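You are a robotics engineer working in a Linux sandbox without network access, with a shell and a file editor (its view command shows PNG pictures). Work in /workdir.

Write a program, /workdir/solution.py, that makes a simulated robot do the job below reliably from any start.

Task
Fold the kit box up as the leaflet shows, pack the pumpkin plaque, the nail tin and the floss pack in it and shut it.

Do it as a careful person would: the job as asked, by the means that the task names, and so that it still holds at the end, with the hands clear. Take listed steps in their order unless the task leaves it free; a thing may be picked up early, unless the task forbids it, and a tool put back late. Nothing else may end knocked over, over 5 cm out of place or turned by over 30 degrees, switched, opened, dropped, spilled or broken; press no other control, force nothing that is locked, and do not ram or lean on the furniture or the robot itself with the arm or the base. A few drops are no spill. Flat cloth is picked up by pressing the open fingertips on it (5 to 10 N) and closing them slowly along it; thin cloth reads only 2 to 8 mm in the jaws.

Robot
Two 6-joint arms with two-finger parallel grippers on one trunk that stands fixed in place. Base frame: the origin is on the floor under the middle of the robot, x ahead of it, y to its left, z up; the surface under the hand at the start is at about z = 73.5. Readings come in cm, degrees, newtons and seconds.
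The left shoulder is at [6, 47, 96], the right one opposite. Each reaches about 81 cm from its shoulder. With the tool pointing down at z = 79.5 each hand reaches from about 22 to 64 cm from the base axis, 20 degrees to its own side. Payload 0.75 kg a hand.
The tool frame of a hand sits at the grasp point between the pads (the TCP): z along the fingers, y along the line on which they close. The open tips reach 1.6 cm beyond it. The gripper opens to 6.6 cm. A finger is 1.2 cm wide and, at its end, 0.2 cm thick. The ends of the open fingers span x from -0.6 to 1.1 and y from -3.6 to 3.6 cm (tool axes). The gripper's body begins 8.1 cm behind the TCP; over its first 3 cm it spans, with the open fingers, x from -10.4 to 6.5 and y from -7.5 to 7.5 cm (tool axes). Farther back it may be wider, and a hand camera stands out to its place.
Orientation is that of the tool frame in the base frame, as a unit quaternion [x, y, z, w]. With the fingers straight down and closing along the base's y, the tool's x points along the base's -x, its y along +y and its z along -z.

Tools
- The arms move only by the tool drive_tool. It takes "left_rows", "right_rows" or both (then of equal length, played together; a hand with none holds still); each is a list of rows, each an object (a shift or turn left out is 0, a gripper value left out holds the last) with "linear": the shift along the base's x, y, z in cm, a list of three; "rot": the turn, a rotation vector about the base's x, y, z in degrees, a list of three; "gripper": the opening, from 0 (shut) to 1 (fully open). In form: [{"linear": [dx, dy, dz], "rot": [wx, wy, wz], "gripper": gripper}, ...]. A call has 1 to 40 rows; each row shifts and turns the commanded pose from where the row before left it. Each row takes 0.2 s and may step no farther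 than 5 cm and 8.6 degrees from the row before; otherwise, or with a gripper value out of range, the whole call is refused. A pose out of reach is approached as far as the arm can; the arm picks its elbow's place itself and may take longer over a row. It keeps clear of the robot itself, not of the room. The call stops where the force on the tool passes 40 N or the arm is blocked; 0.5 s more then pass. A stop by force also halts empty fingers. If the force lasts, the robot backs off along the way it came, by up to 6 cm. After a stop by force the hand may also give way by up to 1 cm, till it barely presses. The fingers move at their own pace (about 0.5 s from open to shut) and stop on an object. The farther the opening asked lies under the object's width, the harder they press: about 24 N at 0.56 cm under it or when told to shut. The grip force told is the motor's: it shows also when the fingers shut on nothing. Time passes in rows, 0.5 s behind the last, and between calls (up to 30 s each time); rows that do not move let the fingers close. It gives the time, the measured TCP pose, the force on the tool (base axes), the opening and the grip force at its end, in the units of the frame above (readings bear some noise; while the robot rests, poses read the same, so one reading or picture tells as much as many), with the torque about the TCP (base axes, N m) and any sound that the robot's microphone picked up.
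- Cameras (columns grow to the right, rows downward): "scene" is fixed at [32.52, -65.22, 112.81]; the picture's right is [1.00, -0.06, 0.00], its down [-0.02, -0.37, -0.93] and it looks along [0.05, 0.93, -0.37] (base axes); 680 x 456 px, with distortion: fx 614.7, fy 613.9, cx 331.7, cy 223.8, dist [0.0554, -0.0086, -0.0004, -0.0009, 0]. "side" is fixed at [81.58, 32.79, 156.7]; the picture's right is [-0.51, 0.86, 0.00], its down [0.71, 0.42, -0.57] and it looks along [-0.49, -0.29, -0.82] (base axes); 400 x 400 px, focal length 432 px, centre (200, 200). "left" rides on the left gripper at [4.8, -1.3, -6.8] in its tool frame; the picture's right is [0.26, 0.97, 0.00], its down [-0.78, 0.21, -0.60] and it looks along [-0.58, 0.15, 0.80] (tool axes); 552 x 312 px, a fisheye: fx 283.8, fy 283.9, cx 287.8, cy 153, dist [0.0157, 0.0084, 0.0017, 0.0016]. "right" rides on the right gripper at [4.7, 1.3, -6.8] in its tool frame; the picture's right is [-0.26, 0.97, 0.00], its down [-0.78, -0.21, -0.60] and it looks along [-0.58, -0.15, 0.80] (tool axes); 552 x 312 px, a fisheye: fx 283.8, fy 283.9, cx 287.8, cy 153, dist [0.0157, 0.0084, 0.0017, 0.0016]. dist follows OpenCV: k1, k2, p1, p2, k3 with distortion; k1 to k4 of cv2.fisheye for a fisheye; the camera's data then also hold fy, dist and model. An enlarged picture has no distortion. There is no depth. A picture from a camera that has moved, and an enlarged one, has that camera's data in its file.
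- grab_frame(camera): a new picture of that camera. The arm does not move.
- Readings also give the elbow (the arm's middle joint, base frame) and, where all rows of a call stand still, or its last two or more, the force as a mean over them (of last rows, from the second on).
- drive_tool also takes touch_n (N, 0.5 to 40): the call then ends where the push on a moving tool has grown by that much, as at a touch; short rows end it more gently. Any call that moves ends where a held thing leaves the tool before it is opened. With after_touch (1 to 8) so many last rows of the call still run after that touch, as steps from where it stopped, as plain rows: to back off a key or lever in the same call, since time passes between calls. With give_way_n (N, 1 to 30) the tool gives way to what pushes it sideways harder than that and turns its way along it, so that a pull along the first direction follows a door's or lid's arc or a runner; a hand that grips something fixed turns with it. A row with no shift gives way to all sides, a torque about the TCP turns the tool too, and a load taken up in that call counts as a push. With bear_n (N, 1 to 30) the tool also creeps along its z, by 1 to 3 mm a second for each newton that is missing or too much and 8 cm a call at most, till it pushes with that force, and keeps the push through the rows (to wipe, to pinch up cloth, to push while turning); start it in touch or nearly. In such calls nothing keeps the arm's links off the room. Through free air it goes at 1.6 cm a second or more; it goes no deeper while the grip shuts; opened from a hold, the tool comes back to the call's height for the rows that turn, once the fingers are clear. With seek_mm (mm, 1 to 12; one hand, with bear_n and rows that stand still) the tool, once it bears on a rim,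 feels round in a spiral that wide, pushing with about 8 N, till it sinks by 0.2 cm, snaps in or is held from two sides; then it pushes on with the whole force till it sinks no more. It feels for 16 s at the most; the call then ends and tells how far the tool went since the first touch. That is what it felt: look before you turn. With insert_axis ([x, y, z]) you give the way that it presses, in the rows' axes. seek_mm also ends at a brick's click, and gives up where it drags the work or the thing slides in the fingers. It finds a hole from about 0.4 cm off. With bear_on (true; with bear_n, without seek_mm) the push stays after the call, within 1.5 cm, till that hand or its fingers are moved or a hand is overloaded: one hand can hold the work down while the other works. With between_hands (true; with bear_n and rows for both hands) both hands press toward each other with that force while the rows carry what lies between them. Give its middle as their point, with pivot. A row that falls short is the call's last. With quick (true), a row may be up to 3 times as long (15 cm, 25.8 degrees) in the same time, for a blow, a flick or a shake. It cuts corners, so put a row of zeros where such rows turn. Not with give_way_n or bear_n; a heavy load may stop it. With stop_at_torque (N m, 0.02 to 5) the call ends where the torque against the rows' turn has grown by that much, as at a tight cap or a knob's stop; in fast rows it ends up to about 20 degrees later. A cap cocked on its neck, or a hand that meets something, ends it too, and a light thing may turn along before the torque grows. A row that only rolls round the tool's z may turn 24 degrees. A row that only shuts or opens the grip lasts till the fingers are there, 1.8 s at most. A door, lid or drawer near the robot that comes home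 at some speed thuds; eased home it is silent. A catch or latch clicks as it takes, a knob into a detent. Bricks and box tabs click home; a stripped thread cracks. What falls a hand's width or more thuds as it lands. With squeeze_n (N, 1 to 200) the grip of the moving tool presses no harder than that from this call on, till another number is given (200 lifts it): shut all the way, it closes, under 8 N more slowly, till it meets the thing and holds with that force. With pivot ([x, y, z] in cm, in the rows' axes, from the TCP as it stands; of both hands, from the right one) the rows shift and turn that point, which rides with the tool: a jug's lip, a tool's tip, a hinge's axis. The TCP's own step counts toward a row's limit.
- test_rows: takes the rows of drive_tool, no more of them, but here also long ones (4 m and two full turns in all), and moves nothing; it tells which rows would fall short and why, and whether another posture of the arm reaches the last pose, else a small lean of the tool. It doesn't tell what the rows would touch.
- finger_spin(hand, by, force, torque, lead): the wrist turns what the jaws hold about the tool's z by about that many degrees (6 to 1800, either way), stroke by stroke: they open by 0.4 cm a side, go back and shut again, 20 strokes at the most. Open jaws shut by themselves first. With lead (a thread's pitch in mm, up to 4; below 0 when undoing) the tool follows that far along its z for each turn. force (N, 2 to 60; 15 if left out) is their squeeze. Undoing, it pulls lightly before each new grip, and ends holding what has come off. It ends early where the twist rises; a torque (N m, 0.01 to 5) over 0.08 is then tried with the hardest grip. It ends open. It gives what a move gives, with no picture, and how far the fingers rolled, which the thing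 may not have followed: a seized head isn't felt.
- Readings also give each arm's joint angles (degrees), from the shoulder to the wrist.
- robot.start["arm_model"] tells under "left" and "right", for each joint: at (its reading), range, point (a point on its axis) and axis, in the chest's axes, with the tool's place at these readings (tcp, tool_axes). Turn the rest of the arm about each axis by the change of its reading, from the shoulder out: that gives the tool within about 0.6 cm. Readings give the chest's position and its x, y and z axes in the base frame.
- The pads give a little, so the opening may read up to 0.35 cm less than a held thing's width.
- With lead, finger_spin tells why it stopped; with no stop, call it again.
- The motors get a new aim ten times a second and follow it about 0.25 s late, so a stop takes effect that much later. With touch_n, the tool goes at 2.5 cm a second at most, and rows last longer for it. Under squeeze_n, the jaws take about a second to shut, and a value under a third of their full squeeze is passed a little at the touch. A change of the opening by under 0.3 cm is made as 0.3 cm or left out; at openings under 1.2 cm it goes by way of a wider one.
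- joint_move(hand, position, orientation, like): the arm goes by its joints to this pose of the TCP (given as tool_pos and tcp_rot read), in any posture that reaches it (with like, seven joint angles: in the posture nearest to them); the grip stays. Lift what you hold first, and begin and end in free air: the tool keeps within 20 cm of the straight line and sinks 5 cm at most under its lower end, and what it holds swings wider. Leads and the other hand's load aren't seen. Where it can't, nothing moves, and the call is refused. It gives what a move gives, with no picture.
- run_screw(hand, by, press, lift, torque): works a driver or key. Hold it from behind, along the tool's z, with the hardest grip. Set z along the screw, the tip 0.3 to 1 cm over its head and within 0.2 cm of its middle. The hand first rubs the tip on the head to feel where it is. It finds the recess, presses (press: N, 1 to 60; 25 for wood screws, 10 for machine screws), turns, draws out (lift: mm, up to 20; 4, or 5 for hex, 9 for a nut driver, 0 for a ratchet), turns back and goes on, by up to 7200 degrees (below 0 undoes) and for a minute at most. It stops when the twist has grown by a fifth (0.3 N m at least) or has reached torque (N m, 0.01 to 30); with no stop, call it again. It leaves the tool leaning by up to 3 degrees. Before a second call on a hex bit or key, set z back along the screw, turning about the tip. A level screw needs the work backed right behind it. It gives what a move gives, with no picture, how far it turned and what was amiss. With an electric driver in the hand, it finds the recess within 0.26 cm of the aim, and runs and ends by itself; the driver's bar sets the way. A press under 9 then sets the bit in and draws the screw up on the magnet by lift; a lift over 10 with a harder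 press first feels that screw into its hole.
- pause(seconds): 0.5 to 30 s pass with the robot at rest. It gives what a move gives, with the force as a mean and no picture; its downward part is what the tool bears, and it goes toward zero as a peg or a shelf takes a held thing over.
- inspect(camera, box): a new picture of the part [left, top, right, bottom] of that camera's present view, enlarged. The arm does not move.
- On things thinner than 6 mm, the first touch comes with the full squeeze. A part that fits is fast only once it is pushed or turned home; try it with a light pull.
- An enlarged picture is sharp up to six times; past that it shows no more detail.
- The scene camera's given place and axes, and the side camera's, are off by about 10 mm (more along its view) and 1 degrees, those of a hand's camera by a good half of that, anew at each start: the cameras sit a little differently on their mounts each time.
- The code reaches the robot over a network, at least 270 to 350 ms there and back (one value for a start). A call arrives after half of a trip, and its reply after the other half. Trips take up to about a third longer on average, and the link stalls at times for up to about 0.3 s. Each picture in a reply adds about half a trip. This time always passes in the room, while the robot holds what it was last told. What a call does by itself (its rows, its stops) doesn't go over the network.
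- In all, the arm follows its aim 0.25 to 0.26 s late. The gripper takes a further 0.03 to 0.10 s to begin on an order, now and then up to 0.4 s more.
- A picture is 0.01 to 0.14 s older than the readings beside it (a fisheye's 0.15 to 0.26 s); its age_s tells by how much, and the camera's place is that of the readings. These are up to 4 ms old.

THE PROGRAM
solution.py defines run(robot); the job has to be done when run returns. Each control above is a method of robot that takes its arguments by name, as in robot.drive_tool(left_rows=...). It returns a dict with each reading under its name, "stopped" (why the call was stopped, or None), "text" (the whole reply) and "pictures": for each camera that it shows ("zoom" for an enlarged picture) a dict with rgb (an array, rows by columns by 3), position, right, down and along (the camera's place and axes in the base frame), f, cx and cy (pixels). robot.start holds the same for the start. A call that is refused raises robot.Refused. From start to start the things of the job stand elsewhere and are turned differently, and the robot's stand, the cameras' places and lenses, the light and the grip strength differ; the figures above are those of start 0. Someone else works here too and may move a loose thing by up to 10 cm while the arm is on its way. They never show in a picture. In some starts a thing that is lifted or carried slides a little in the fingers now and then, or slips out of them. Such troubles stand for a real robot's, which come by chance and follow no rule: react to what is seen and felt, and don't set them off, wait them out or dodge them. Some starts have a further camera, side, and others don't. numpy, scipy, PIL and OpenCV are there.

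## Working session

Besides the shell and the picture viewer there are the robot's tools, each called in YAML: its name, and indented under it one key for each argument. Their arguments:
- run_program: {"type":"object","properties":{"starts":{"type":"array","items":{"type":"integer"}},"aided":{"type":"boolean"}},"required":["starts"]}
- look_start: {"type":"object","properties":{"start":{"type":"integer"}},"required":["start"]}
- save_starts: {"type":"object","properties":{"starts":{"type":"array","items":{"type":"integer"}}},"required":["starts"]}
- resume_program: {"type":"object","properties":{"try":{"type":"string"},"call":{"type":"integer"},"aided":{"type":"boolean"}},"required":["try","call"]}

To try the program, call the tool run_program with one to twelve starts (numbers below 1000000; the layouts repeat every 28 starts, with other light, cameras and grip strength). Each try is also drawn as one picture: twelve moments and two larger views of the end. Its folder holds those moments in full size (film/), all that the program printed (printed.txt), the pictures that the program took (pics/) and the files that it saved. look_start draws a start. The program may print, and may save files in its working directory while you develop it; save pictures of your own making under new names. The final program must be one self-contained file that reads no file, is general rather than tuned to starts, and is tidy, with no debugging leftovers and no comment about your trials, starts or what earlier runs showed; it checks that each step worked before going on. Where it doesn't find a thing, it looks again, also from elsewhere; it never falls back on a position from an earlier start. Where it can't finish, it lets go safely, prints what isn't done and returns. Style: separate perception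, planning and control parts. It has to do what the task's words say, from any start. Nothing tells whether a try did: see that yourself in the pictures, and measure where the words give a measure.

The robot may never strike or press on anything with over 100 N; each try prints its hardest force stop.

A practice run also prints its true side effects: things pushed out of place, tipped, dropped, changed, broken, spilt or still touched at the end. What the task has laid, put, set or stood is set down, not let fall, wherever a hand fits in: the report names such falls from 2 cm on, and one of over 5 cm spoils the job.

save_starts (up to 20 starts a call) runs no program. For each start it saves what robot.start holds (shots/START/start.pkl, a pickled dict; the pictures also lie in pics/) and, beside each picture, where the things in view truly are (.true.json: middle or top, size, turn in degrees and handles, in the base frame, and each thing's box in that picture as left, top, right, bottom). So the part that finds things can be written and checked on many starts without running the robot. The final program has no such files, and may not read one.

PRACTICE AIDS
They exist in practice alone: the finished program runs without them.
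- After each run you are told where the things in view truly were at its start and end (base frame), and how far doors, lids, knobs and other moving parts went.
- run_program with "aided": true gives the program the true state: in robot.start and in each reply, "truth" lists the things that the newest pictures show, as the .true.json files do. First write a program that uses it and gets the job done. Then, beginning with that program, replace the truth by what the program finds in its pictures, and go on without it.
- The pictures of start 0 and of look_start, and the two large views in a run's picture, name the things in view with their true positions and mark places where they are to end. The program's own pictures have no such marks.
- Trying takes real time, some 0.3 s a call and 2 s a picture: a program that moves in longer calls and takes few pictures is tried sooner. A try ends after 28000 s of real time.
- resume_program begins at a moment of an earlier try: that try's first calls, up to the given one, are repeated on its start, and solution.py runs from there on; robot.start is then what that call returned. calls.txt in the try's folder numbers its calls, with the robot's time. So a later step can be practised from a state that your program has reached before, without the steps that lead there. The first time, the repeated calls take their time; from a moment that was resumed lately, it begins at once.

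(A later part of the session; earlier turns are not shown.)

```bash
cd /workdir && cat src/c_view.py src/d_fit.py src/d_items.py src/d_room.py src/e_calib.py
```

```text
# ================================================================ perception
MAT_GREY = 90.0


class View:
    """A hand camera's picture. told is the camera's pose as the robot tells it, camera the best guess of it."""

    def __init__(self, picture, opening=OPEN):
        self.rgb, self.opening = np.asarray(picture['rgb'], np.float32), opening
        self.told = frame(np.column_stack([picture[k] for k in ('right', 'down', 'along')]), picture['position'])
        self.camera = self.told
        self.focal = np.array([picture['f'], picture.get('fy', picture['f'])])
        self.centre = np.array([picture['cx'], picture['cy']])
        self.terms = np.r_[np.array(picture['dist'], float)[3::-1], 1]
        self.size = np.array(self.rgb.shape[1::-1])
        self.fingers = self.hidden = np.zeros(self.rgb.shape[:2], bool)

    def seen_from(self, camera):
        """A view that stands for the same camera at another pose."""
        view = copy.copy(self)
        view.camera, view.hidden = camera, self.fingers
        return view

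    def pixels(self, points):
        """Where the fisheye shows these points (camera coordinates)."""
        x, y, z = np.moveaxis(points, -1, 0)
        r = np.hypot(x, y) + 1e-9
        t = np.minimum(np.arctan2(r, z), 1.5)
        return points[..., :2] * (t * np.polyval(self.terms, t * t) / r)[..., None] * self.focal + self.centre

    def sees(self, pixels, margin=3):
        inside = np.all((pixels >= margin) & (pixels <= self.size - 1 - margin), -1)
        u, v = np.moveaxis(np.clip(pixels, 0, self.size - 1).round().astype(int), -1, 0)
        return inside & ~self.hidden[v, u]

    def sample(self, pixels):
        if pixels.size == 0:
            return np.zeros(pixels.shape[:-1] + (3,), np.float32)
        return cv2.remap(self.rgb, pixels.astype(np.float32), None, cv2.INTER_LINEAR, borderMode=cv2.BORDER_REPLICATE)

    def points_at(self, height):
        """For each pixel, the point of this height that it looks at; far off where it looks upward."""
        plane = (grid(*map(np.arange, self.size)).transpose(1, 0, 2) - self.centre) / self.focal
        t = np.linspace(0, 1.5, 100)
        t = np.interp(norm(plane, axis=-1, keepdims=True), t * np.polyval(self.terms, t * t), t)
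        rays = np.dstack([unit(plane) * np.sin(t), np.cos(t)]) @ self.camera[:3, :3].T
        return self.camera[:3, 3] + rays * (self.camera[2, 3] - height) / np.maximum(-rays[..., 2:], 0.01)

    def hide_fingers(self, lens, opening, margin):
        mask = np.zeros(self.rgb.shape[:2], np.uint8)
        for sign in (-1, 1):
            hull = cv2.convexHull(self.pixels(apply(inv(lens), finger_hull(sign, opening))).round().astype(np.int32))
            cv2.fillPoly(mask, [hull], 1)
            cv2.polylines(mask, [hull], True, 1, 2 * margin)
        self.fingers = self.hidden = mask > 0

    def hide_beam(self):
        behind = np.minimum(self.points_at(BEAM_TOP)[..., 0], self.points_at(BEAM_BOTTOM)[..., 0]) < BEAM_EDGE + 0.5
        self.hidden = self.fingers | behind

    def balance(self):
        """Take the light's colour and strength out, so that the dark mat shows as MAT_GREY."""
        shown = self.rgb[~self.hidden]
        grey = shown[(shown.max(1) < 140) & (np.ptp(shown, axis=1) < 0.28 * shown.max(1))]
        if len(grey) > 2000:
            self.rgb = self.rgb * (MAT_GREY / np.median(grey, 0))


class Chart:
    """A square grid on a level plane, round the origin of a frame. A picture shows on it as if all lay flat."""

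    def __init__(self, pose, half, cell):
        self.pose, self.half, self.cell = pose, half, cell
        self.ticks = np.arange(-half, half + cell / 2, cell)

    def colours(self, view):
        points = grid(self.ticks, self.ticks, [0])[:, :, 0]
        pixels = view.pixels(apply(inv(view.camera) @ self.pose, points))
        return view.sample(pixels), view.sees(pixels)

    def cells(self, view, points):
        """The grid coordinates at which the view shows these points (in the chart's frame)."""
        eye = apply(inv(self.pose), view.camera[:3, 3])
        scale = eye[2] / np.maximum(eye[2] - points[..., 2:], 0.1 * eye[2])
        return (eye[:2] + (points[..., :2] - eye[:2]) * scale + self.half) / self.cell

    def shadow(self, view, polygons):
        """The cells in which the view shows these polygons."""
        mask = np.zeros((len(self.ticks),) * 2, np.uint8)
        for polygon in polygons:
            cv2.fillPoly(mask, [(16 * self.cells(view, polygon)[:, ::-1]).round().astype(np.int32)], 1, shift=4)
        return mask.astype(np.float32)


def best_match(views, pose, polygons, votes_for, half, cell, reach, yaws, pull=0.0, ring=0.0):
    """The pose near the given one at which the polygons cover most votes in the views; also those votes, in cm^2.

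    Votes in a ring round the polygons count against a pose, and pull draws the match toward the given pose.
    """
    wide, narrow = Chart(pose, half + reach, cell), Chart(pose, half, cell)
    votes = [np.float32(seen * votes_for(rgb)) for rgb, seen in map(wide.colours, views)]
    shifts = grid(*[np.arange(-reach, reach + cell / 2, cell)] * 2, [0])[:, :, 0]
    disc = cv2.getStructuringElement(cv2.MORPH_ELLIPSE, (2 * round(ring / cell) + 1,) * 2)
    best = (-np.inf, pose)
    for yaw in yaws:
        shadows = [narrow.shadow(view, [polygon @ turn(Z, yaw).T for polygon in polygons]) for view in views]
        score = sum(cv2.matchTemplate(vote, 2 * shadow - cv2.dilate(shadow, disc), cv2.TM_CCORR)
                    for vote, shadow in zip(votes, shadows))
        score = score * cell ** 2 - pull * (norm(shifts, axis=-1) + abs(yaw) / 5)
        at = np.unravel_index(score.argmax(), score.shape)
        best = max(best, (score[at], pose @ frame(turn(Z, yaw), shifts[at])), key=lambda match: match[0])
    return best[1], best[0]


def warmth(rgb):
    """About 0 for grey, white and green, 0.1 to 0.25 for the card, more for orange."""
    return (rgb[..., 0] - rgb[..., 2]) / (rgb.sum(-1) + 40)


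def is_card(rgb):
    return (warmth(rgb) > 0.06) & (rgb[..., 0] > 1.02 * rgb[..., 1]) & (rgb[..., 0] < 1.7 * rgb[..., 1])


def card_votes(rgb):
    return 2.0 * is_card(rgb) - 1


# ---------------------------------------------------------------- the box in pictures
def first_hits(eye, points, frames):
    """For each panel, where the ray from the eye through each point meets it (1 at the point)."""
    hits = np.full((len(PANELS), len(points)), np.inf)
    for row, (name, panel) in zip(hits, PANELS.items()):
        axes, origin = frames[name][:3, :3], frames[name][:3, 3]
        start, way = (eye - origin) @ axes, (points - eye) @ axes
        t = (np.sign(start[2]) * HALF_CARD - start[2]) / (way[:, 2] + 1e-9)
        xy = start[:2] + t[:, None] * way[:, :2]
        near = np.flatnonzero((t > 0) & np.all((xy > panel.corners.min(0)) & (xy < panel.corners.max(0)), 1))
        met = near[panel.holds(xy[near])] if len(near) else near
        row[met] = t[met]
    return hits


class Rims:
    """The card's edges that a view should show (of the panels numbered in only), as points in its picture."""

    def __init__(self, view, box, angles, only=range(len(PANELS))):
        self.view, self.frames, self.to_camera = view, panel_frames(angles), inv(view.camera) @ box
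        eye = inv(self.to_camera)[:3, 3]
        index = np.flatnonzero(np.isin(BORDER_OWNER, only))
        poses, cut = border_frames(self.frames)[index], BORDER_CUT[index]
        middle, face = apply(poses, BORDER_POINT[index]), poses[:, :3, 2]
        normal = apply(poses, BORDER_NORMAL[index]) - poses[:, :3, 3]
        facing, onto = (np.sum(direction * unit(eye - middle), 1) for direction in (face, normal))
        face = face * np.sign(facing)[:, None]
        points = middle + HALF_CARD * face
        outward = np.where((onto > 0.5)[:, None], -face, normal)
        pixels, along, out = (view.pixels(apply(self.to_camera, points + 0.02 * direction))
                              for direction in (0, np.cross(face, normal), outward))
        across = unit((along - pixels) @ [[0, 1], [-1, 0]])
        across *= np.sign(np.sum((out - pixels) * across, 1))[:, None]
        grazing = np.abs(facing) < 0.12
        shown = np.flatnonzero(view.sees(pixels) & (~grazing | cut & (onto > 0.5)))
        hits, beside = np.split(first_hits(eye, np.vstack([points[shown], (points + 0.2 * outward)[shown]]), self.frames), 2, 1)
        hits[BORDER_OWNER[index[shown]], np.arange(len(shown))] = np.inf
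        backed = beside.min(0, initial=np.inf) < np.inf
        keep = (hits.min(0, initial=np.inf) > 0.99) & (cut[shown] | ~backed)
        shown, backed = shown[keep], backed[keep]
        self.owner, self.points = BORDER_OWNER[index[shown]], points[shown]
        self.pixels, self.across = pixels[shown], across[shown]
        self.backed, self.either_way = backed, grazing[shown] | backed & (onto[shown] < 0.2)

    def measure(self, reach):
        """How far (pixels) from each point the picture has a fitting edge, and its contrast."""
        blur, steps = max(0.8, reach / 12), np.arange(-reach - 4, reach + 4.1, 0.5)
        pixels = self.pixels[:, None] + self.across[:, None] * steps[:, None]
        rgb = ndimage.gaussian_filter1d(self.view.sample(pixels), 2 * blur, axis=1)
        slope, inner, outer = -np.gradient(rgb, axis=1)[:, 8:-8] * 5 * blur, rgb[:, 4:-12], rgb[:, 12:-4]
        inward = np.maximum(slope[..., 0], slope[..., 0] - slope[..., 2]) / (inner[..., 0] + 30) * (warmth(inner) > 0.035)
        outward = -slope[..., 0] / (outer[..., 0] + 30) * (warmth(outer) > 0.035) * self.either_way[:, None]
        contrast = np.maximum(inward, outward) * self.view.sees(pixels[:, 8:-8])
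        steps, rows = steps[8:-8], np.arange(len(pixels))
        peak = (contrast >= np.roll(contrast, 1, 1)) & (contrast >= np.roll(contrast, -1, 1))
        merit = peak * np.sqrt(np.maximum(contrast, 0)) * (1 - 0.6 * (steps / (reach + 1)) ** 2)
        best = merit[:, 1:-1].argmax(1) + 1
        a, b, c = (contrast[rows, best + i] for i in (-1, 0, 1))
        return steps[best] + 0.5 * np.clip(0.5 * (a - c) / (a - 2 * b + c - 1e-9), -1, 1), b * peak[rows, best]

    def support(self):
        offset, contrast = self.measure(3)
        return np.sum(np.minimum(contrast / 0.15, 1) * np.exp(-(offset / 2.5) ** 2) - 0.35)

    def jacobian(self, hinges):
        """How far each point moves across its edge with the box's twist and with the hinges' angles."""
        local = apply(self.to_camera, self.points)
        pull = np.stack([np.sum((self.view.pixels(local + 1e-3 * way) - self.pixels) * self.across, 1) * 1e3
                         for way in self.to_camera[:3, :3].T], 1)
        columns = [pull, np.radians(np.cross(self.points, pull))]
        for name in hinges:
            axis, point = self.frames[name][:3, :3] @ PANELS[name].axis, apply(self.frames[name], PANELS[name].hinge)
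            columns.append(np.radians(np.cross(self.points - point, pull) @ axis) * np.isin(self.owner, moved_by(name)))
        return np.column_stack(columns)


Fit = namedtuple('Fit', 'box angles covariance share count')


def fit_rims(views, box, angles, box_slack, slack, reach, only=range(len(PANELS))):
    """Move the box and its hinges till the rims lie on the pictures' edges.

    box_slack and slack are the standard deviations of the box's twist and of the hinges that may move.
    """
    prior = 1 / np.r_[box_slack, list(slack.values())] ** 2
    x = np.zeros(len(prior))

    def state():
        return box @ twist(x[:6]), {**angles, **{name: angles[name] + d for name, d in zip(slack, x[6:])}}

    for reach in [r for r in (40, 30, 20, 14, 9, 6, 4, 3, 2.5) if r <= reach]:
        rims = [Rims(view, *state(), only) for view in views]
        offset, contrast = np.hstack([part.measure(reach) for part in rims])
        jacobian, scale, step = np.vstack([part.jacobian(slack) for part in rims]), max(0.7, reach / 5), 0 * x
        for _ in range(6):
            miss = offset - jacobian @ step
            weight = np.clip(contrast / 0.15, 0, 1) * (contrast > 0.04) / (1 + (miss / scale) ** 2) / (2 * scale) ** 2
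            information = jacobian.T @ (jacobian * weight[:, None]) + np.diag(prior)
            step = np.linalg.solve(information, jacobian.T @ (weight * offset) - prior * x)
        x = x + step
    found = (np.abs(miss) < 1.5) & (contrast > 0.04)
    return Fit(*state(), inv(information), found.sum() / max(len(found), 1), int(found.sum()))


class Likeness:
    """How well the views show the box at a pose, for any angles: by the card's area and by its edges."""

    def __init__(self, views, box):
        self.views, self.box, self.chart = views, box, Chart(box, 40, 0.25)
        self.votes = [seen * card_votes(rgb) for rgb, seen in map(self.chart.colours, views)]

    def __call__(self, angles, only=range(len(PANELS))):
        outlines = panel_outlines(angles)
        return sum(np.sum(votes * self.chart.shadow(view, outlines)) * self.chart.cell ** 2
                   + Rims(view, self.box, angles, only).support() for view, votes in zip(self.views, self.votes))

    def best_angle(self, angles, hinge, low, high):
        """The angle of a hinge that fits best, and by how much it beats the clearly different ones."""
        trials = np.arange(low, high + 0.1, 2.0)
        merits = np.array([self({**angles, hinge: trial}, moved_by(hinge)) for trial in trials])
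        best = merits.argmax()
        return trials[best], merits[best] - merits[np.abs(trials - trials[best]) > 11].max(initial=-np.inf)


def find_blank(views):
    """The flat blank's rough pose, anywhere in front of the robot."""
    return best_match(views, lying((38, 14, 0), BOX_LEVEL), panel_outlines(FLAT), card_votes, 36, 1.0, 24,
                      range(-180, 180, 5), ring=2)[0]


def locate_box(views, guess, angles, reach, sweep):
    """The box's pose to half a centimetre or so, within reach and sweep of the guess."""
    outlines = panel_outlines(angles)
    if reach > 4:
        guess, _ = best_match(views, guess, outlines, card_votes, 40, 1.0, reach, np.arange(-sweep, sweep + 1, 3), 0.3)
        reach, sweep = 3, 6
    return best_match(views, guess, outlines, card_votes, 40, 0.5, reach, np.arange(-sweep, sweep + 1, 1.5), 0.5)


def track_box(views, guess, angles, ranges, reach=4, sweep=15):
    """Fit the box to the views; the hinges in ranges may stand anywhere in theirs. Gives the fit and its least lead."""
    box, _ = locate_box(views, guess, angles, reach, sweep)
    known = [n for n in range(len(PANELS)) if n not in moved_by(*ranges)]
    slack = {name: 3 for name in HINGES if angles[name] or angles.get(PANELS[name].parent) and name in EARS}
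    box = fit_rims(views, box, angles, [0.7, 0.7, 0.01, 0.01, 0.01, 2], slack, 9, known).box
    angles, leads = dict(angles), {}
    for _ in range(1 + (len(ranges) > 1)):
        likeness = Likeness(views, box)
        for hinge, (low, high) in ranges.items():
            angles[hinge], leads[hinge] = likeness.best_angle(angles, hinge, low, high)
        fit = fit_rims(views, box, angles, [0.4, 0.4, 0.05, 0.1, 0.1, 1.5], {**slack, **dict.fromkeys(ranges, 4)}, 6)
        box, angles = lying(place_of(fit.box), BOX_LEVEL), fit.angles
    return fit._replace(box=box), min(leads.values(), default=np.inf)


def doubt_left(views, box, angles, hinges):
    """How ill the views would tell the box's place and the hinges' angles; about 1 for each that they tell fairly."""
    fair = np.r_[0.06, 0.06, 0.25, np.ones(len(hinges))]
    information = np.eye(len(fair)) / 100
    for view in views:
        rims = Rims(view, box, angles)
        jacobian = np.delete(rims.jacobian(hinges), [2, 3, 4], 1) * fair * np.where(rims.backed, 0.15, 0.5)[:, None]
        information += jacobian.T @ jacobian
    return np.sqrt(np.diag(inv(information))).sum()


# ---------------------------------------------------------------- the things to be packed
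# An item's frame lies in its top face, with y across its narrow way.
ITEM_HEIGHT = 1.6
ITEM_TOP = TABLE + ITEM_HEIGHT


def is_pale(rgb):
    red, green = rgb[..., 0], rgb[..., 1]
    return (rgb.min(-1) > 1.5 * MAT_GREY) & (green > 0.9 * red) & (green < 1.1 * red)


def is_blue(rgb):
    return (rgb[..., 2] > 1.3 * rgb[..., 0] + 5) & (rgb[..., 1] > rgb[..., 0])


def is_orange(rgb):
    return (rgb[..., 0] > 1.55 * rgb[..., 1]) & (rgb[..., 1] > 1.1 * rgb[..., 2]) & (rgb[..., 0] > MAT_GREY)


class Item:
    """An upright prism, known by its colour; slot is its place (x, y, yaw) in the box."""

    def __init__(self, name, half_outline, colour, slot):
        self.name, self.colour, self.slot = name, colour, lying(slot, HALF_CARD + ITEM_HEIGHT)
        self.top = np.array([(x, y, 0) for x, y in mirrored(half_outline)])
        self.half = np.abs(self.top).max(0) + ITEM_HEIGHT * Z
        edges = zip(self.top, np.roll(self.top, -1, 0))
        self.faces = [self.top] + [np.array([a, b, b - ITEM_HEIGHT * Z, a - ITEM_HEIGHT * Z]) for a, b in edges]

    def votes(self, rgb):
        rivals = (is_blue(rgb) | is_orange(rgb)) & ~self.colour(rgb)
        return self.colour(rgb) - 0.6 * is_mat(rgb) - 1.0 * rivals

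    def shown(self, view, pose):
        """The share of it that has its colour in the view, if it stands at this pose."""
        chart = Chart(pose, 6, 0.2)
        (rgb, seen), shadow = chart.colours(view), chart.shadow(view, self.faces)
        return np.sum(shadow * seen * self.colour(rgb)) / shadow.sum()

    def find(self, views, near, reach):
        """Its pose within reach of a point at its top's height; None if no view shows it."""
        pose, _ = best_match(views, frame(origin=near), [self.top], self.votes, 5, 0.5, reach, range(0, 180, 15), ring=1)
        views = [view for view in views if self.shown(view, pose) > 0.15]
        if not views:
            return None
        for cell, reach, yaws in ((0.2, 2.4, range(0, 360, 10)), (0.1, 0.4, range(-8, 9, 2))):
            pose, _ = best_match(views, pose, self.faces, self.votes, 6, cell, reach, yaws, 0.01)
        return pose if max(self.shown(view, pose) for view in views) > 0.22 else None


ITEMS = [Item('pumpkin plaque', [(0.9, -2.65), (2.2, -2.1), (2.85, -0.9), (2.85, 0.2), (2.2, 1.35), (1.2, 1.8), (0.45, 1.7),
                                 (0.4, 2.65)], is_pale, (0, 3.3, 90)),
         Item('nail tin', [(2.8, -1.9), (2.8, 1.9)], is_blue, (-2.55, -2.7, 90)),
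         Item('floss pack', [(2.9, -1.7), (2.9, 1.7)], is_orange, (2.65, -2.7, 90))]


# ---------------------------------------------------------------- what else stands on the table
TALLEST = 27.0


def is_dark_mat(rgb):
    return (rgb.mean(-1) < 1.35 * MAT_GREY) & (np.ptp(rgb, axis=-1) < 0.2 * rgb.mean(-1))


def is_mat(rgb):
    return is_dark_mat(rgb) | (rgb.mean(-1) > 1.4 * MAT_GREY) & (rgb[..., 1] > 1.06 * rgb[..., ::2].max(-1))


class Room:
    """Heights of the obstacles over the table, and distances from them. What has not been seen counts as tall."""
    CELL, CORNER, SHAPE = 0.5, np.array([0, -50, TABLE]), (160, 240, 64)

    def __init__(self, heights=TALLEST):
        self.heights = np.broadcast_to(heights, self.SHAPE[:2])
        x, _, z = np.ix_(*self.ticks())
        solid = np.where(x > BEAM_EDGE + 1.5, z - TABLE < self.heights[..., None],
                         (x <= BEAM_EDGE) & (z >= BEAM_BOTTOM) & (z <= BEAM_TOP))
        self.field = self.CELL * (ndimage.distance_transform_edt(~solid) - ndimage.distance_transform_edt(solid))

    @classmethod
    def ticks(cls):
        return [start + cls.CELL * np.arange(count) for start, count in zip(cls.CORNER, cls.SHAPE)]

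    @classmethod
    def heights_from(cls, view, known):
        """How high things may be, as the view shows the mat behind them; known are polygons that count as mat."""
        bare = cv2.morphologyEx(np.uint8(is_mat(cv2.blur(view.rgb, (3, 3)))), cv2.MORPH_OPEN, np.ones((7, 7)))
        for polygon in known:
            corners = view.pixels(apply(inv(view.camera), np.linspace(polygon, np.roll(polygon, -1, 0), 6, axis=1)))
            corners = [corners.reshape(-1, 2).round().astype(np.int32)]
            cv2.polylines(cv2.fillPoly(bare, corners, 1), corners, True, 1, 9)
        bare = cv2.morphologyEx(bare, cv2.MORPH_CLOSE, np.ones((7, 7)))
        labels, _ = ndimage.label(bare & ~view.hidden)
        bare = (labels > 0) & (np.bincount(labels.ravel()) > 3000)[labels]
        levels = np.array([0, 1, 2, 3, 4, 5, 6, 8, 10, 13, 16, 20])
        pixels = view.pixels(apply(inv(view.camera), grid(*cls.ticks()[:2], TABLE + levels)))
        u, v = np.moveaxis(np.clip(pixels, 0, view.size - 1).round().astype(int), -1, 0)
        return np.where(view.sees(pixels) & bare[v, u], levels, TALLEST).min(-1)

    def distance(self, points):
        cells = np.clip((points - self.CORNER) / self.CELL, 0, np.array(self.SHAPE) - 1).round().astype(int)
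        return self.field[tuple(np.moveaxis(cells, -1, 0))]


# ---------------------------------------------------------------- the errors of an arm and its camera
Sighting = namedtuple('Sighting', 'q box weight')


class Calibration:
    """Errors of the joints' readings (6), the camera's mount (6), the arm's height (1) and its sag (2).

    The anchor ties the arm's frame to that of the other arm.
    """
    SPREAD = np.array([0.01, 1, 1, 2.5, 2, 2] + [0.7] * 3 + [0.6] * 3 + [0.2, 0.4, 0.4])

    def __init__(self, side, told_lens, errors=np.zeros(15), anchor=np.eye(4)):
        self.side, self.told_lens, self.errors, self.anchor = side, told_lens, errors, anchor
        self.lens, self.stand = told_lens @ twist(errors[6:12]), anchor @ frame(origin=errors[12] * Z)

    def anchored(self, shift):
        return Calibration(self.side, self.told_lens, self.errors, shift @ self.anchor)

    def offsets(self, q):
        return self.errors[:6] + sag(q, *self.errors[13:])

    def hand(self, q):
        """The hand's true pose at these readings."""
        return self.stand @ links(self.side, q + self.offsets(q))[2]

    def readings(self, hand):
        q = joint_angles(self.side, inv(self.stand) @ hand)
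        return q - self.offsets(q)

    def joints_of(self, view):
        return joint_angles(self.side, view.told @ inv(self.told_lens))

    def place_camera(self, view, margin=5):
        """Give the view its camera's true pose, and hide the robot in it."""
        view.camera = self.hand(self.joints_of(view)) @ self.lens
        view.hide_fingers(self.lens, view.opening, margin)
        view.hide_beam()
        return view

    def sighting(self, view, fit):
        """The blank's pose in the camera's frame, with a matrix that weighs the errors of the camera's pose."""
        box = inv(view.camera) @ fit.box
        carry = np.stack([untwist(box @ twist(1e-4 * e) @ inv(box)) for e in np.eye(6)], 1) * 1e4
        covariance = carry @ fit.covariance[:6, :6] @ carry.T + np.diag([0.06] * 3 + [0.12] * 3) ** 2
        return Sighting(self.joints_of(view), box, np.linalg.cholesky(inv(covariance)).T)

    def finger_pixels(self, view):
        points, ways = finger_outline()
        pixels, ahead = (view.pixels(apply(inv(self.lens), p)) for p in (points, points + 0.01 * ways))
        return pixels, unit(ahead - pixels) @ [[0, -1], [1, 0]]

    def finger_edges(self, view, reach):
        """Where the picture goes from dark finger to bright ground near each point of the outline."""
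        pixels, across = self.finger_pixels(view)
        steps = np.arange(-reach, reach + 0.1, 0.25)
        brightness = view.sample(pixels[:, None] + across[:, None] * steps[:, None]).mean(-1)
        return pixels + across * steps[ndimage.gaussian_filter1d(brightness, 3, order=1).argmax(1)][:, None]

    def refined(self, sightings, box, fingers=None):
        """The calibration and the blank's pose that explain the sightings, and each sighting's misfit.

        fingers is a view of the open fingers against a bright ground.
        """
        def unpack(x):
            return Calibration(self.side, self.told_lens, x[:15], self.anchor), box @ lying(x[15:], 0)

        def misses(x, edges):
            trial, pose = unpack(x)
            cameras = trial.hand(np.array([s.q for s in sightings])) @ trial.lens
            parts = [s.weight @ untwist(inv(camera) @ pose @ inv(s.box)) for s, camera in zip(sightings, cameras)]
            if edges is not None:
                pixels, across = trial.finger_pixels(fingers)
                parts.append(np.sum((pixels - edges) * across, 1) / 0.7)
            return np.concatenate(parts + [x / np.r_[self.SPREAD, 5, 5, 10]])

        x = np.r_[self.errors, 0, 0, 0]
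        for reach in (None, None, None) if fingers is None else (None, 14, 14, 10, 6, 4, 3):
            edges = reach and unpack(x)[0].finger_edges(fingers, reach)
            miss, step = misses(x, edges), 0 * x
            jacobian = np.stack([misses(x + 1e-4 * e, edges) - miss for e in np.eye(18)], 1) * 1e4
            for scale in (np.inf, 8, 4, 3, 2):
                weight = 1 / (1 + ((miss + jacobian @ step) / scale) ** 2)
                weight[-18:] = 1
                step = -np.linalg.solve(jacobian.T @ (jacobian * weight[:, None]), jacobian.T @ (weight * miss))
            x = x + step
        return *unpack(x), norm(misses(x, None)[:-18].reshape(-1, 6), axis=1)
```

```bash
cd /workdir && cat src/f_strokes.py src/f_strokes2.py src/g_plan.py
```

```text
# ================================================================ planning
# A way point: the hand's pose, the opening asked, and the force that the hand's point 'at' shall exert.
Step = namedtuple('Step', 'pose opening push at', defaults=(None, np.zeros(3), np.zeros(3)))


class Stroke:
    """Steps in the box frame: in through free air, at work, and back out. outcome is the angle it should leave."""

    def __init__(self, kind, entry, work, back, outcome=None, tool=None):
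        self.kind, self.entry, self.work, self.back, self.outcome, self.tool = kind, entry, work, back, outcome, tool
        self.opening = entry[0].opening

    def poses(self):
        picks = np.linspace(0, len(self.work) - 1, min(len(self.work), 7)).round().astype(int)
        return np.array([step.pose for step in self.entry[:1] + [self.work[n] for n in picks]])


# ---------------------------------------------------------------- one-handed strokes
# One finger stands on the card and holds it down; the other moves a panel well past where it is to stay.
FLOOR, HOVER, ABOVE = 0.2, 1.2, 7.0
FLIPS = (1, -1)
OVERBEND = {**dict.fromkeys(SIDES, 165), **dict.fromkeys(WINGS, 168), 'flap': 128, 'inner': 70}


def springs_back_to(angle):
    return 0.62 * (angle - 14)


def ray(degrees):
    """Direction (inward, up) of a panel that is folded up so far."""
    return np.array([-cos(degrees), sin(degrees)])


class Crease:
    """A hand across a hinge whose parent panel lies flat; it leans inward about its inner finger's end.

    flip tells which finger is the inner one.
    """
    FACE_LEAN, MOST_LEAN = 5.0, 38.0

    def __init__(self, hinge, angle, flip):
        self.frame, self.depth, self.angle, self.flip = PANELS[hinge].frame, PANELS[hinge].depth, angle, flip
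        self.inset = min(6.15 - self.depth * cos(angle) - 0.1 * (angle > 5), self.depth + 0.7)

    def step(self, lean, opening, asked=None, press=0, height=FLOOR, short=0):
        axes, at = turn(Y, lean) @ downward(-90 * self.flip), Y * self.flip * opening / 2
        return Step(self.frame @ frame(axes, (self.inset - short, 0, height) - axes @ at), asked, -press * Z, at)

    def entry(self, lean):
        short = 0.8 * (self.inset > 2.2)
        return [self.step(lean, OPEN, OPEN, 0, *place) for place in ((ABOVE, short), (HOVER, short), (HOVER, 0))]

    def unwinding(self, lean, opening):
        """Lets the panel spring back with the card still held down, and leaves."""
        openings = np.r_[opening, opening, np.linspace(opening, OPEN, 8)[1:], OPEN]
        leans, asked = lean * np.r_[1, np.linspace(0.9, 0, 9)], [None] * 3 + list(openings[2:])
        return ([self.step(*state, 12) for state in zip(leans, openings, asked)]
                + [self.step(0, OPEN, OPEN), self.step(0, OPEN, height=ABOVE)])

    def lifting(self):
        """Takes a low panel by its edge and rolls it up."""
        kind, lean, press = ('scoop', -1.2, 25) if self.angle < 5 else ('hoist', 0, 21)
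        work = [self.step(lean, OPEN, None, press), self.step(23, 6), self.step(46, 6)]
        return Stroke(kind, self.entry(lean), work, [], self.angle + 18, self)

    def closing_way(self, last):
        """Angles, leans and openings by which the outer finger takes the panel as near to the last angle as it can."""
        way, inner = [], np.array([self.inset, FLOOR])
        for angle in np.linspace(self.angle, last, int(abs(last - self.angle) / 5) + 2):
            along, outward = ray(angle), ray(angle - 90)
            tip, edge = (radius * along + HALF_CARD * outward - inner for radius in (2.8, self.depth))
            lean = np.clip(min(angle - 72, heading(tip[1], -tip[0])), 0, self.MOST_LEAN)
            closing, finger = turn(Z, -lean)[:2, :2].T
            opening = -edge @ closing - edge @ finger * np.tan(np.radians(self.FACE_LEAN))
            if angle - lean > 90 - self.FACE_LEAN:
                opening = (inner @ outward - HALF_CARD) / (closing @ outward)
                if (inner - opening * closing) @ along < 2.0 or edge @ closing > -0.2:
                    break
            way.append((angle, lean, opening))
        return way

    def closing(self, last):
        """Shuts the fingers on a standing panel, so that it folds over inward."""
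        way = self.closing_way(last)
        work = [self.step(0, OPEN, None, 18)] + [self.step(lean, wide - 0.15, wide - 0.5, 18) for _, lean, wide in way]
        back = [state[1:] for state in way[::-2] if state[0] >= min(110, way[-1][0])]
        back = [self.step(lean, wide, wide, 14) for lean, wide in back] + self.unwinding(*back[-1])
        return Stroke('press', self.entry(0), work, back, max(springs_back_to(way[-1][0] - 8), self.angle))

    def nudging(self):
        """Pushes a wall that has sagged back upright."""
        work = [self.step(2, wide, wide, 14) for wide in np.linspace(OPEN, self.inset + 0.1, 5)]
        back = work[-2::-1] + [self.step(2, OPEN), self.step(2, OPEN, height=ABOVE)]
        return Stroke('press', self.entry(2), work, back, 86)


class Corner:
    """A hand at the foot of an ear on a standing side: one finger is the anchor, the other sweeps the ear round.

    Points are given as (inward from the side, inward along the side), from the ear's hinge.
    """

    def __init__(self, ear, angles, flip):
        signs = np.sign(PANELS[ear].hinge[:2])
        self.origin, self.axes, self.flip = signs * (7.65, 7.35), np.diag(-signs), flip
        self.angle, self.overhang = angles[ear], max(5 * cos(angles[PANELS[ear].parent]), 0)

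    @staticmethod
    def along(angle):
        return np.array([sin(angle), -cos(angle)])

    def step(self, anchor, point, lean, press=0, height=FLOOR):
        anchor, point = (self.origin + self.axes @ place for place in (anchor, point))
        opening, toward = min(norm(anchor - point) / cos(lean), OPEN), heading(*(anchor - point)[::-1])
        axes, at = downward(toward - 90 * self.flip, lean, toward), Y * self.flip * opening / 2
        return Step(frame(axes, (*anchor, height) - axes @ at), opening, -press * Z, at)

    def stroke(self, anchor, way, press, clearance, outcome):
        start, lean = way[0]
        entry = [self.step(anchor - clearance, start - clearance, lean, 0, ABOVE), self.step(anchor, start, lean, 0, HOVER)]
        back = [self.step(anchor, *state, 0.65 * press) for state in way[:1:-2] + way[1:2]]
        back += [self.step(anchor, *way[1], 0, height) for height in (FLOOR, ABOVE)]
        return Stroke('press', entry, [self.step(anchor, *state, press) for state in way], back, outcome)

    def straddle(self, radius):
        inward = self.along(self.angle + 90)
        start = radius * self.along(self.angle) - inward * (self.overhang * max(inward[0], 0) + 0.5)
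        return start + OPEN * inward, [(start, 2)], 1.2 * inward

    def pinching(self):
        """Shuts the fingers while turning with the ear, which stays square between them."""
        anchor, way, clearance = self.straddle(3.0)
        for angle in np.arange(self.angle - 4, 175, 5):
            inward = self.along(angle + 90)
            if anchor @ inward < 0.45:
                break
            way.append((anchor - (anchor @ inward + 0.1) * inward, 3))
        return self.stroke(anchor, way, 20, clearance, self.angle + 18)

    def pivoting(self):
        """Swings the ear past the anchor."""
        anchor, way, clearance = self.straddle(5.2)
        for gain in np.arange(-4, 175 - self.angle, 6):
            point = self.along(self.angle + gain) * np.interp(gain, (0, 30, 100), (5.2, 4.4, 4.0))
            if self.angle + gain > 110 and (norm(point - anchor) > OPEN or point[0] < 2.7):
                break
            way.append((point, np.interp(gain, (0, 30), (3, 9))))
        return self.stroke(anchor, way, 20, clearance, 72)

    def tucking(self):
        """Lays the ear against its side."""
        start = 4.2 * self.along(self.angle) - 0.8 * self.along(self.angle + 90)
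        anchor = np.array([6.3, min(3.2, start[1] + np.sqrt(6.5 ** 2 - (6.3 - start[0]) ** 2))])
        way = [(self.along(angle) * np.interp(angle, (self.angle, 170), (4.2, 3.7)),
                np.interp(angle, (self.angle, 110, 160), (3, 8, 22))) for angle in np.linspace(self.angle - 4, 172, 19)]
        return self.stroke(anchor, [(start, 2)] + way, 14, 0, 94)


def folding_stroke(hinge, angles, flip):
    """The stroke that takes a hinge on from where it stands."""
    angle = angles[hinge]
    if hinge in EARS:
        corner = Corner(hinge, angles, flip)
        return corner.pinching() if angle < 33 else corner.pivoting() if angle < 55 else corner.tucking()
    if angle < 30:
        return Crease(hinge, angle, flip).lifting()
    if any(angles[ear] > 25 for ear in EARS if PANELS[ear].parent == hinge):
        return Crease(hinge, angle - 4, flip).nudging()
    return Crease(hinge, angle, flip).closing(OVERBEND[hinge])


# ---------------------------------------------------------------- two-handed strokes
# The left hand works from the lid's end of the box, the right one from its front.
def fingertip(flip, x, lean, y, z, ahead=0, down=0):
    """The shut hand's end, y behind the front hinge, pushing toward the lid and down."""
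    return Step(frame(downward(90 - 90 * flip, lean, 90), (x, y - 7.65, z)), 0, np.array([0, ahead, -down]))


def under_inner_wall(flip, lean, front, top, inner, radius, ahead=0, down=0):
    way = front + top + inner
    edge, flank = 5.31 * ray(front) + 0.68 * ray(front + top) + 4.98 * ray(way), max(way, 114 + lean)
    return fingertip(flip, 3, lean, *(edge - (4.98 - radius) * ray(flank) + 0.35 * ray(flank - 90)), ahead, down)


def raising_front(angles, flip):
    """The right hand raises the front wall, rolls the inner wall over and presses on the ridge between them."""
    inner, states = min(angles['inner'], 45), []
    if angles['front'] < 25:
        states = [(-30, 0, 0, inner, 3.4), (-30, 8, 4, inner + 9, 3.4), (-30, 25, 8, 48, 3.3, 2), (-30, 45, 9, 52, 3.3, 3),
                  (-30, 68, 9, 52, 3.3, 3), (-32, 45, 3, inner, 3.3), (-40, 20, 0, inner, 3.3)]
    states += [(-46, max(angles['front'] - 15, 22), 0, inner, 1)]
    states += [(-50, front, front / 23, inner + front / 15, 1, front / 30) for front in (55, 75, 91)
               if front > angles['front'] - 10]
    work = [under_inner_wall(flip, *state) for state in states]
    work += [fingertip(flip, 3, -50, *state) for state in ((1.6, 6.5, 3, 4), (2.0, 5.8, 3, 8), (2.0, 5.5, 5, 18))]
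    entry = [Step(shifted(work[0].pose, shift), 0) for shift in ((0, -1.2, 4), (0, -1.2, 0))]
    back = [fingertip(flip, 3, *state) for state in ((-50, 2.1, 5.5), (-50, 1.5, 7.5), (-45, -3, 11))]
    seating = [fingertip(flip, 3, -50, 2.1, 5.1, 3, down) for down in (24, 30)]
    return Stroke('front', entry, work, back, tool=seating)


def pushing_inner_wall(flip):
    """The left hand pins the base, and later pushes the inner wall home."""
    pin = [fingertip(flip, -1, 35, 8.65, z, 0, down) for z, down in ((ABOVE, 0), (1.8, 0), (0.3, 22))]
    way = [(5, 7), (4.4, 4.6, 0, 3), (4.05, 3.6, -2, 4), (3.1, 2.55, -4, 4), (2.4, 2.1, -5, 3), (1.85, 1.85, -6, 3),
           (1.4, 1.7, -6, 3), (1.0, 1.6, -7, 3), (0.8, 1.6, -9, 3), (0.6, 1.6, -11, 3)]
    over = [fingertip(flip, -1, 35, 8.65, z) for z in (0.3, 2.3)] + [fingertip(flip, 0, 40, 8.5, 8)]
    back = [fingertip(flip, 0, *state) for state in ((44, 1.5, 1.6), (44, 4, 2.5), (38, 8, 10))]
    return Stroke('front', pin[:2], pin[2:] + [fingertip(flip, 0, 44, *state) for state in way], back, tool=over)


def lifting_lid(wing, angles, flip):
    """The left hand takes a wing by its faces and swings the lid up with it, which creases the back wall."""
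    grasp = panel_frames(angles)[wing] @ PANELS[wing].frame @ frame(turn(Y, -90) @ downward(-90 * flip), -2.4 * X)
    grasp = about(grasp[:3, 3], X, -38) @ grasp
    swing = [about(PANELS['back'].hinge, X, gain - angles['back']) @ grasp
             for gain in np.r_[np.linspace(angles['back'], 92, 19), np.linspace(92, 55, 9)[1:]]]
    entry = [Step(grasp @ frame(origin=-depth * Z), 3.0) for depth in (6, 3, 0)]
    back = [Step(swing[-1] @ frame(origin=-depth * Z), 3.0) for depth in (0, 0, 0, 7)]
    return Stroke('lid', entry, [Step(pose, 0) for pose in swing], back)


def lid_finger(flip, lean, place, push):
    """The open left hand, with one finger's end at this place (y, z); the other one backs the wall up."""
    axes, at = downward(90 - 90 * flip, lean, 90), -3.2 * flip * Y
    return Step(frame(axes, np.r_[0, place] - axes @ at), 6.4, np.r_[0, push], at)


def behind_lid(flip, back, lid, radius, lean, force=0):
    outward = ray(270 - back - lid)
    gap = 0.25 + max(0, (14.25 - radius) * np.tan(np.radians(114 - back - lid - lean)))
    place = (7.65, 0) + 5.3 * ray(180 - back) + radius * ray(180 - back - lid) + gap * outward
    return lid_finger(flip, lean, place, -force * (outward if back + lid < 140 else ray(90)))


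def upon_lid(flip, lid, force):
    return lid_finger(flip, 39, (3.0, 5.3 + (4.65 * cos(lid) + 0.25) / sin(lid)), (0, -force))


def upon_flap(flip, lid, flap, force=0):
    _, y, z = apply(panel_frames({**FLAT, 'back': 90, 'lid': lid, 'flap': flap})['flap'], (0, 30, -0.35))
    return fingertip(flip, 0, -55, y + 7.65, z, *(force * ray(lid + flap)))


LOWERING = np.array([61, 63, 65, 65, 67, 69, 71, 71, 73, 75, 77, 77])
LidSteps = namedtuple('LidSteps', 'before lowering after')


def lowering_lid(back, lid, flip):
    """The left hand pushes the lid over from these angles and lowers it."""
    states = [(40, 0, 11, 48), (60, 0, 10, 45), (80, 2, 8, 45), (90, 14, 6, 42, 3), (90, 35, 5.6, 40, 2),
              (90, 50, 5.6, 39, 2), (90, 58, 5.6, 39, 3)]
    lid = min(lid, 50)
    states = [(back - 6, lid, np.interp(back + lid, (45, 100), (11, 6)), 48)] + [
        (state[0], max(state[1], lid), *state[2:]) for state in states if state[0] > min(back, 85)]
    before = [behind_lid(flip, *state) for state in states] + [upon_lid(flip, 59, 3)]
    steps = LidSteps(before, [upon_lid(flip, angle + 2, 6) for angle in LOWERING], [upon_lid(flip, 84, 6)])
    entry = [Step(before[0].pose @ frame(origin=-depth * Z), 6.4) for depth in (7, 0)]
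    back = [upon_lid(flip, 84, 0), Step(shifted(steps.after[0].pose, 6 * Z))]
    return Stroke('lid', entry, before + steps.after, back, tool=steps)


def guiding_flap(flap, flip):
    """The right hand holds the box by its ridge, then leads the flap in behind it, and presses the lid flush."""
    def tips(*states):
        return [fingertip(flip, 0, *state) for state in states]

    before = tips((-50, 2, 5.4), (-50, 1.0, 5.9), (-55, -1.2, 6.5), (-55, -3, 8.8))
    before += [upon_flap(flip, 59, min(flap, 80) + gain) for gain in (-20, 0)]
    before += [upon_flap(flip, 59, angle, 5) for angle in (85, 100, 114)]
    lowering = [upon_flap(flip, lid, np.interp(lid, (71, 77), (114, 106)), 5) for lid in LOWERING]
    after = tips((-55, 0, 6.6), (-55, -1, 8), (-50, 1.6, 9), (-50, 1.7, 7), (-50, 1.7, 5.5, 0, 5), (-50, 1.7, 5.3, 0, 12))
    hold = tips((-50, 1.8, 6.3), (-50, 2.0, 5.4, 0, 6), (-50, 2.0, 5.1, 1, 20))
    return Stroke('lid', tips((-50, 0.5, 9)), hold, tips((-50, 1.7, 5.6), (-50, 1.0, 7.5), (-40, -6, 12)),
                  tool=LidSteps(before, lowering, after))


# ---------------------------------------------------------------- grasps of an item
Grasp = namedtuple('Grasp', 'pose width')
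Haul = namedtuple('Haul', 'margin side grasp goal')


def grasps(item, yaws, leans):
    """The hand's poses in the item's frame; it leans only about the line on which it closes."""
    return [Grasp(frame(downward(yaw) @ turn(Y, lean), (0.45 + 0.5 * abs(sin(lean)) - ITEM_HEIGHT) * Z),
                  2 * item.half[0 if yaw % 180 else 1]) for yaw in yaws for lean in leans]


def setting_down(item):
    """Strokes, one for each way round, that stand for putting the item in its slot."""
    steps = [Step(item.slot @ grasp.pose, grasp.width + 0.8) for grasp in grasps(item, (0, 180), [0])]
    return [Stroke('pack', [step._replace(pose=shifted(step.pose, ABOVE * Z))], [step], []) for step in steps]


def room_inside(item, pose):
    """How far the item, at this pose in the box frame, keeps from where the lid's wings and flap come down."""
    corners = apply(pose, item.top)[:, :2]
    return min((corners - (-6.6, -6.2)).min(), ((6.6, 6.9) - corners).min())


# ---------------------------------------------------------------- routes, viewpoints and places
def lowest_point(poses):
    balls = hand_balls(OPEN)
    return (apply(poses[..., None, :, :], balls[:, :3])[..., 2] - balls[:, 3]).min(-1)


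def cheapest_ways(start, toll):
    """On a grid with a toll for each cell: the cost of getting to each cell, and a function that gives the way."""
    moves = grid(*[(-1, 0, 1)] * 3)
    lengths, cost = norm(moves, axis=-1), np.full(toll.shape, 1e6)
    cost[start] = 0
    for _ in range(sum(toll.shape)):
        cost = np.minimum(cost, ndimage.grey_erosion(cost, structure=-lengths, mode='constant', cval=1e6) + toll)

    def way_to(goal):
        way = [goal]
        while way[-1] != start:
            around = np.clip(way[-1] + moves.reshape(-1, 3).astype(int), 0, np.array(toll.shape) - 1)
            total = cost[tuple(around.T)] + np.where(np.all(around == way[-1], 1), np.inf, lengths.ravel())
            way.append(tuple(around[total.argmin()]))
        return way[::-1]

    return cost, way_to


class Planner:
    """Plans for the arms as they stand, among the room's obstacles and the items on the table."""
    PLACES = grid(np.arange(24, 49, 2), np.arange(0, 35, 2), np.arange(-40, 81, 10))
    SPOTS = grid(np.arange(24, 47, 2), np.arange(-12, 31, 2), np.arange(0, 360, 30)).reshape(-1, 3)
    ATTITUDES = np.array([downward(yaw) @ turn(Y, pitch) @ turn(X, roll)
                          for yaw in range(0, 360, 30) for pitch in (0, 20, 38) for roll in (-20, 0, 20)])

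    def __init__(self, arms):
        self.arms, self.room, self.items = arms, Room(), {}

    def blocks(self, besides=None):
        return [(pose, item.half) for item, pose in self.items.items() if item is not besides]

    def distance(self, points, blocks=None):
        blocks = self.blocks() if blocks is None else blocks
        return np.min([self.room.distance(points)] + [block_distance(*block, points) for block in blocks], 0)

    def margin(self, side, poses, opening=OPEN, least_bend=20, blocks=None):
        """The least room that an arm has to spare on the way through these poses (the last axis of poses)."""
        q, balls = self.arms[side].calibration.readings(poses), hand_balls(opening)
        clearance = self.distance(apply(poses[..., None, :, :], balls[:, :3]), blocks) - balls[:, 3]
        wraps = np.any(np.abs(np.diff(q, axis=-2)) > 180, (-1, -2))
        return np.minimum(leeway(side, q, least_bend), clearance.min(-1)).min(-1) - 20 * wraps

    def route(self, side, goal, floor):
        """Poses by which the hand rises over the floor's height, swings over by its joints and comes down."""
        calibration, routes = self.arms[side].calibration, []

        def joints_over(poses, height):
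            q = calibration.readings(shifted(poses, np.maximum(height - lowest_point(poses), 0)[:, None] * Z))
            return q + np.maximum(25 - q[:, 2:3], 0) * (0, -0.5, 1, 0, -0.5, 0)

        for height in np.linspace(floor, max(floor, TABLE + TALLEST + 2), 4):
            ends = joints_over(np.array([self.arms[side].aim(), goal]), height)
            way = calibration.hand(joints_over(calibration.hand(np.linspace(*ends, 11)), height))
            routes.append((min(self.margin(side, way[1:-1], least_bend=0), 0.5), -height, [*way, goal]))
        return max(routes, key=lambda route: route[:2])[2]

    # ------------------------------------------------------------ where to look from
    def viewpoint(self, side, target, axes, distance):
        """The hand's poses with these axes from which its camera sees the target so far away, clear of the fingers."""
        ahead = apply(self.arms[side].calibration.lens, distance * unit(np.array([0, -0.15, 1])))
        return frame(axes, target - axes @ ahead)

    def nearest_clear(self, side, pose):
        """This pose, drawn toward the free air in front of the shoulder as far as is needed."""
        free = np.array([31, -30 * SIGN[side], TABLE + TALLEST + 3])
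        poses = shifted(pose, np.linspace(0, 1, 30)[:, None] * (free - pose[:3, 3]))
        return poses[np.minimum(self.margin(side, poses[:, None], least_bend=10), 1).argmax()]

    def outlook(self, side, target, distance, floor, taken, doubt):
        """A pose to look at the target from, apart from the views taken; doubt rates a view that might be had."""
        arm = self.arms[side]
        poses = np.vstack([self.viewpoint(side, target, self.ATTITUDES, distance + more) for more in (0, 7)])
        cameras = poses @ arm.calibration.lens
        lacks = [0.5 - self.margin(side, poses[:, None], least_bend=12), floor - lowest_point(poses)]
        lacks += [1 - norm((cameras - view.camera)[:, :3, 3], axis=1) / 14 for view in taken]
        cost = 30 * np.maximum(lacks, 0).sum(0) + np.abs(arm.calibration.readings(poses) - arm.q).max(1) / 150
        cost[len(self.ATTITUDES):] += 1
        return poses[min(np.argsort(cost)[:45], key=lambda n: cost[n] + doubt(arm.view.seen_from(cameras[n])))]

    # ------------------------------------------------------------ where to have the box
    def margins(self, side, strokes, boxes):
        return np.array([self.margin(side, boxes[..., None, :, :] @ stroke.poses(), stroke.opening) for stroke in strokes])

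    def best(self, side, strokes, box):
        return strokes[self.margins(side, strokes, box).argmax()]

    def clearance(self, boxes, states):
        """The room round the box at these poses, with its hinges in any of the states."""
        points = np.vstack([apply(border_frames(panel_frames(angles)), BORDER_POINT)[::5] for angles in states])
        return self.distance(apply(boxes[..., None, :, :], points)).min(-1)

    def fitness(self, boxes, needs, states):
        """The margin that all needs leave at these poses; a need is a side and the strokes that it may choose from."""
        margins = [self.margins(side, strokes, boxes).max(0) for side, strokes in needs]
        return np.min(margins + [self.clearance(boxes, states) + 1], 0)

    def sliding(self, box, states, needs, spot):
        """The stroke (base frame) by which the left hand, pressing on a spot, slides the box to a fit place.

        Also gives that place's pose and fitness.
        """
        boxes, plans = lying(self.PLACES, BOX_LEVEL), []
        fitness, tight = self.fitness(boxes, needs, states), np.maximum(1.5 - self.clearance(boxes, states[:1]), 0)
        start = np.unravel_index(norm((self.PLACES - place_of(box)) / (2, 2, 10), axis=-1).argmin(), fitness.shape)
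        for yaw in (0, 90, 180, 270):
            grip = frame(downward(yaw), (*spot, FLOOR))
            short = np.maximum(0.5 - self.margin('left', (boxes @ grip)[..., None, :, :]), 0)
            cost, way_to = cheapest_ways(start, 10 * tight ** 2 + 40 * short)
            first = min(self.margin('left', (box @ grip)[None]), 0.5)
            merit = np.minimum(fitness, 3) + 0.1 * np.minimum(fitness, 6) - 0.06 * cost + 3 * first
            goal = np.unravel_index(merit.argmax(), merit.shape)
            plans.append((merit[goal], grip, way_to(goal)))
        _, grip, way = max(plans, key=lambda plan: plan[0])
        poses = [box @ grip] + [boxes[cell] @ grip for cell in way[1:] or way]
        work = [Step(poses[0], OPEN, -14 * Z)] + [
            Step(after, OPEN, 14 * (0.3 * unit((after - before)[:3, 3]) - Z)) for before, after in zip(poses, poses[1:])]
        entry = [Step(shifted(poses[0], height * Z), OPEN) for height in (ABOVE, HOVER)]
        back = [Step(shifted(poses[-1], height * Z), OPEN) for height in (0, ABOVE)]
        return Stroke('slide', entry, work, back), boxes[way[-1]], fitness[way[-1]]

    # ------------------------------------------------------------ how to get an item to its slot
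    def haul(self, item, box):
        """The item's next move: into its slot if a hand can do that, else to a spot from which one can."""
        source, blocks = self.items[item], self.blocks(item)
        around = blocks + [(box @ frame(origin=(0, 11.9, 5.4)), np.array([8.0, 19.9, 5.4]))]
        inside = room_inside(item, inv(box) @ source) > -2

        def room(side, grasp, poses, blocks):
            hands = np.stack([shifted(poses, ABOVE * Z), poses], -3) @ grasp.pose
            return np.minimum(self.margin(side, hands, grasp.width + 1.2, blocks=blocks), 2.5)

        def onward(poses, blocks):
            return [Haul(np.minimum(room(side, grasp, poses, blocks), room(side, grasp, goal, [])), side, grasp, goal)
                    for side in SIGN for grasp in grasps(item, (0, 180), [0])
                    for goal in box @ item.slot @ frame(turn(Z, [0, 180]))]

        direct = max(onward(source, blocks if inside else around), key=lambda haul: haul.margin)
        if direct.margin > 0.2 or inside:
            return direct
        spots = lying(self.SPOTS, ITEM_TOP)
        free = self.distance(apply(spots[:, None], item.top - Z), around).min(1)
        worth = np.minimum(np.max([haul.margin for haul in onward(spots, around)], 0), free - 1)
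        worth -= 0.01 * norm((spots - source)[:, :3, 3], axis=1)
        takes = [(room(side, grasp, source, around) - 0.02 * heading(abs(grasp.pose[0, 2]) + abs(grasp.pose[1, 2]), 1)
                  - 0.3 * (grasp.width > 2 * item.half[1]), side, grasp)
                 for side in SIGN for grasp in grasps(item, (0, 90, 180, 270), (0, -15, 15, -28, 28, -40, 40))]
        relays = []
        for margin, side, grasp in sorted(takes, key=lambda take: -take[0])[:4]:
            margins = np.minimum(worth, room(side, grasp, spots, around))
            relays.append(Haul(min(margin, margins.max()), side, grasp, spots[margins.argmax()]))
        return max([direct] + relays, key=lambda haul: haul.margin)
```

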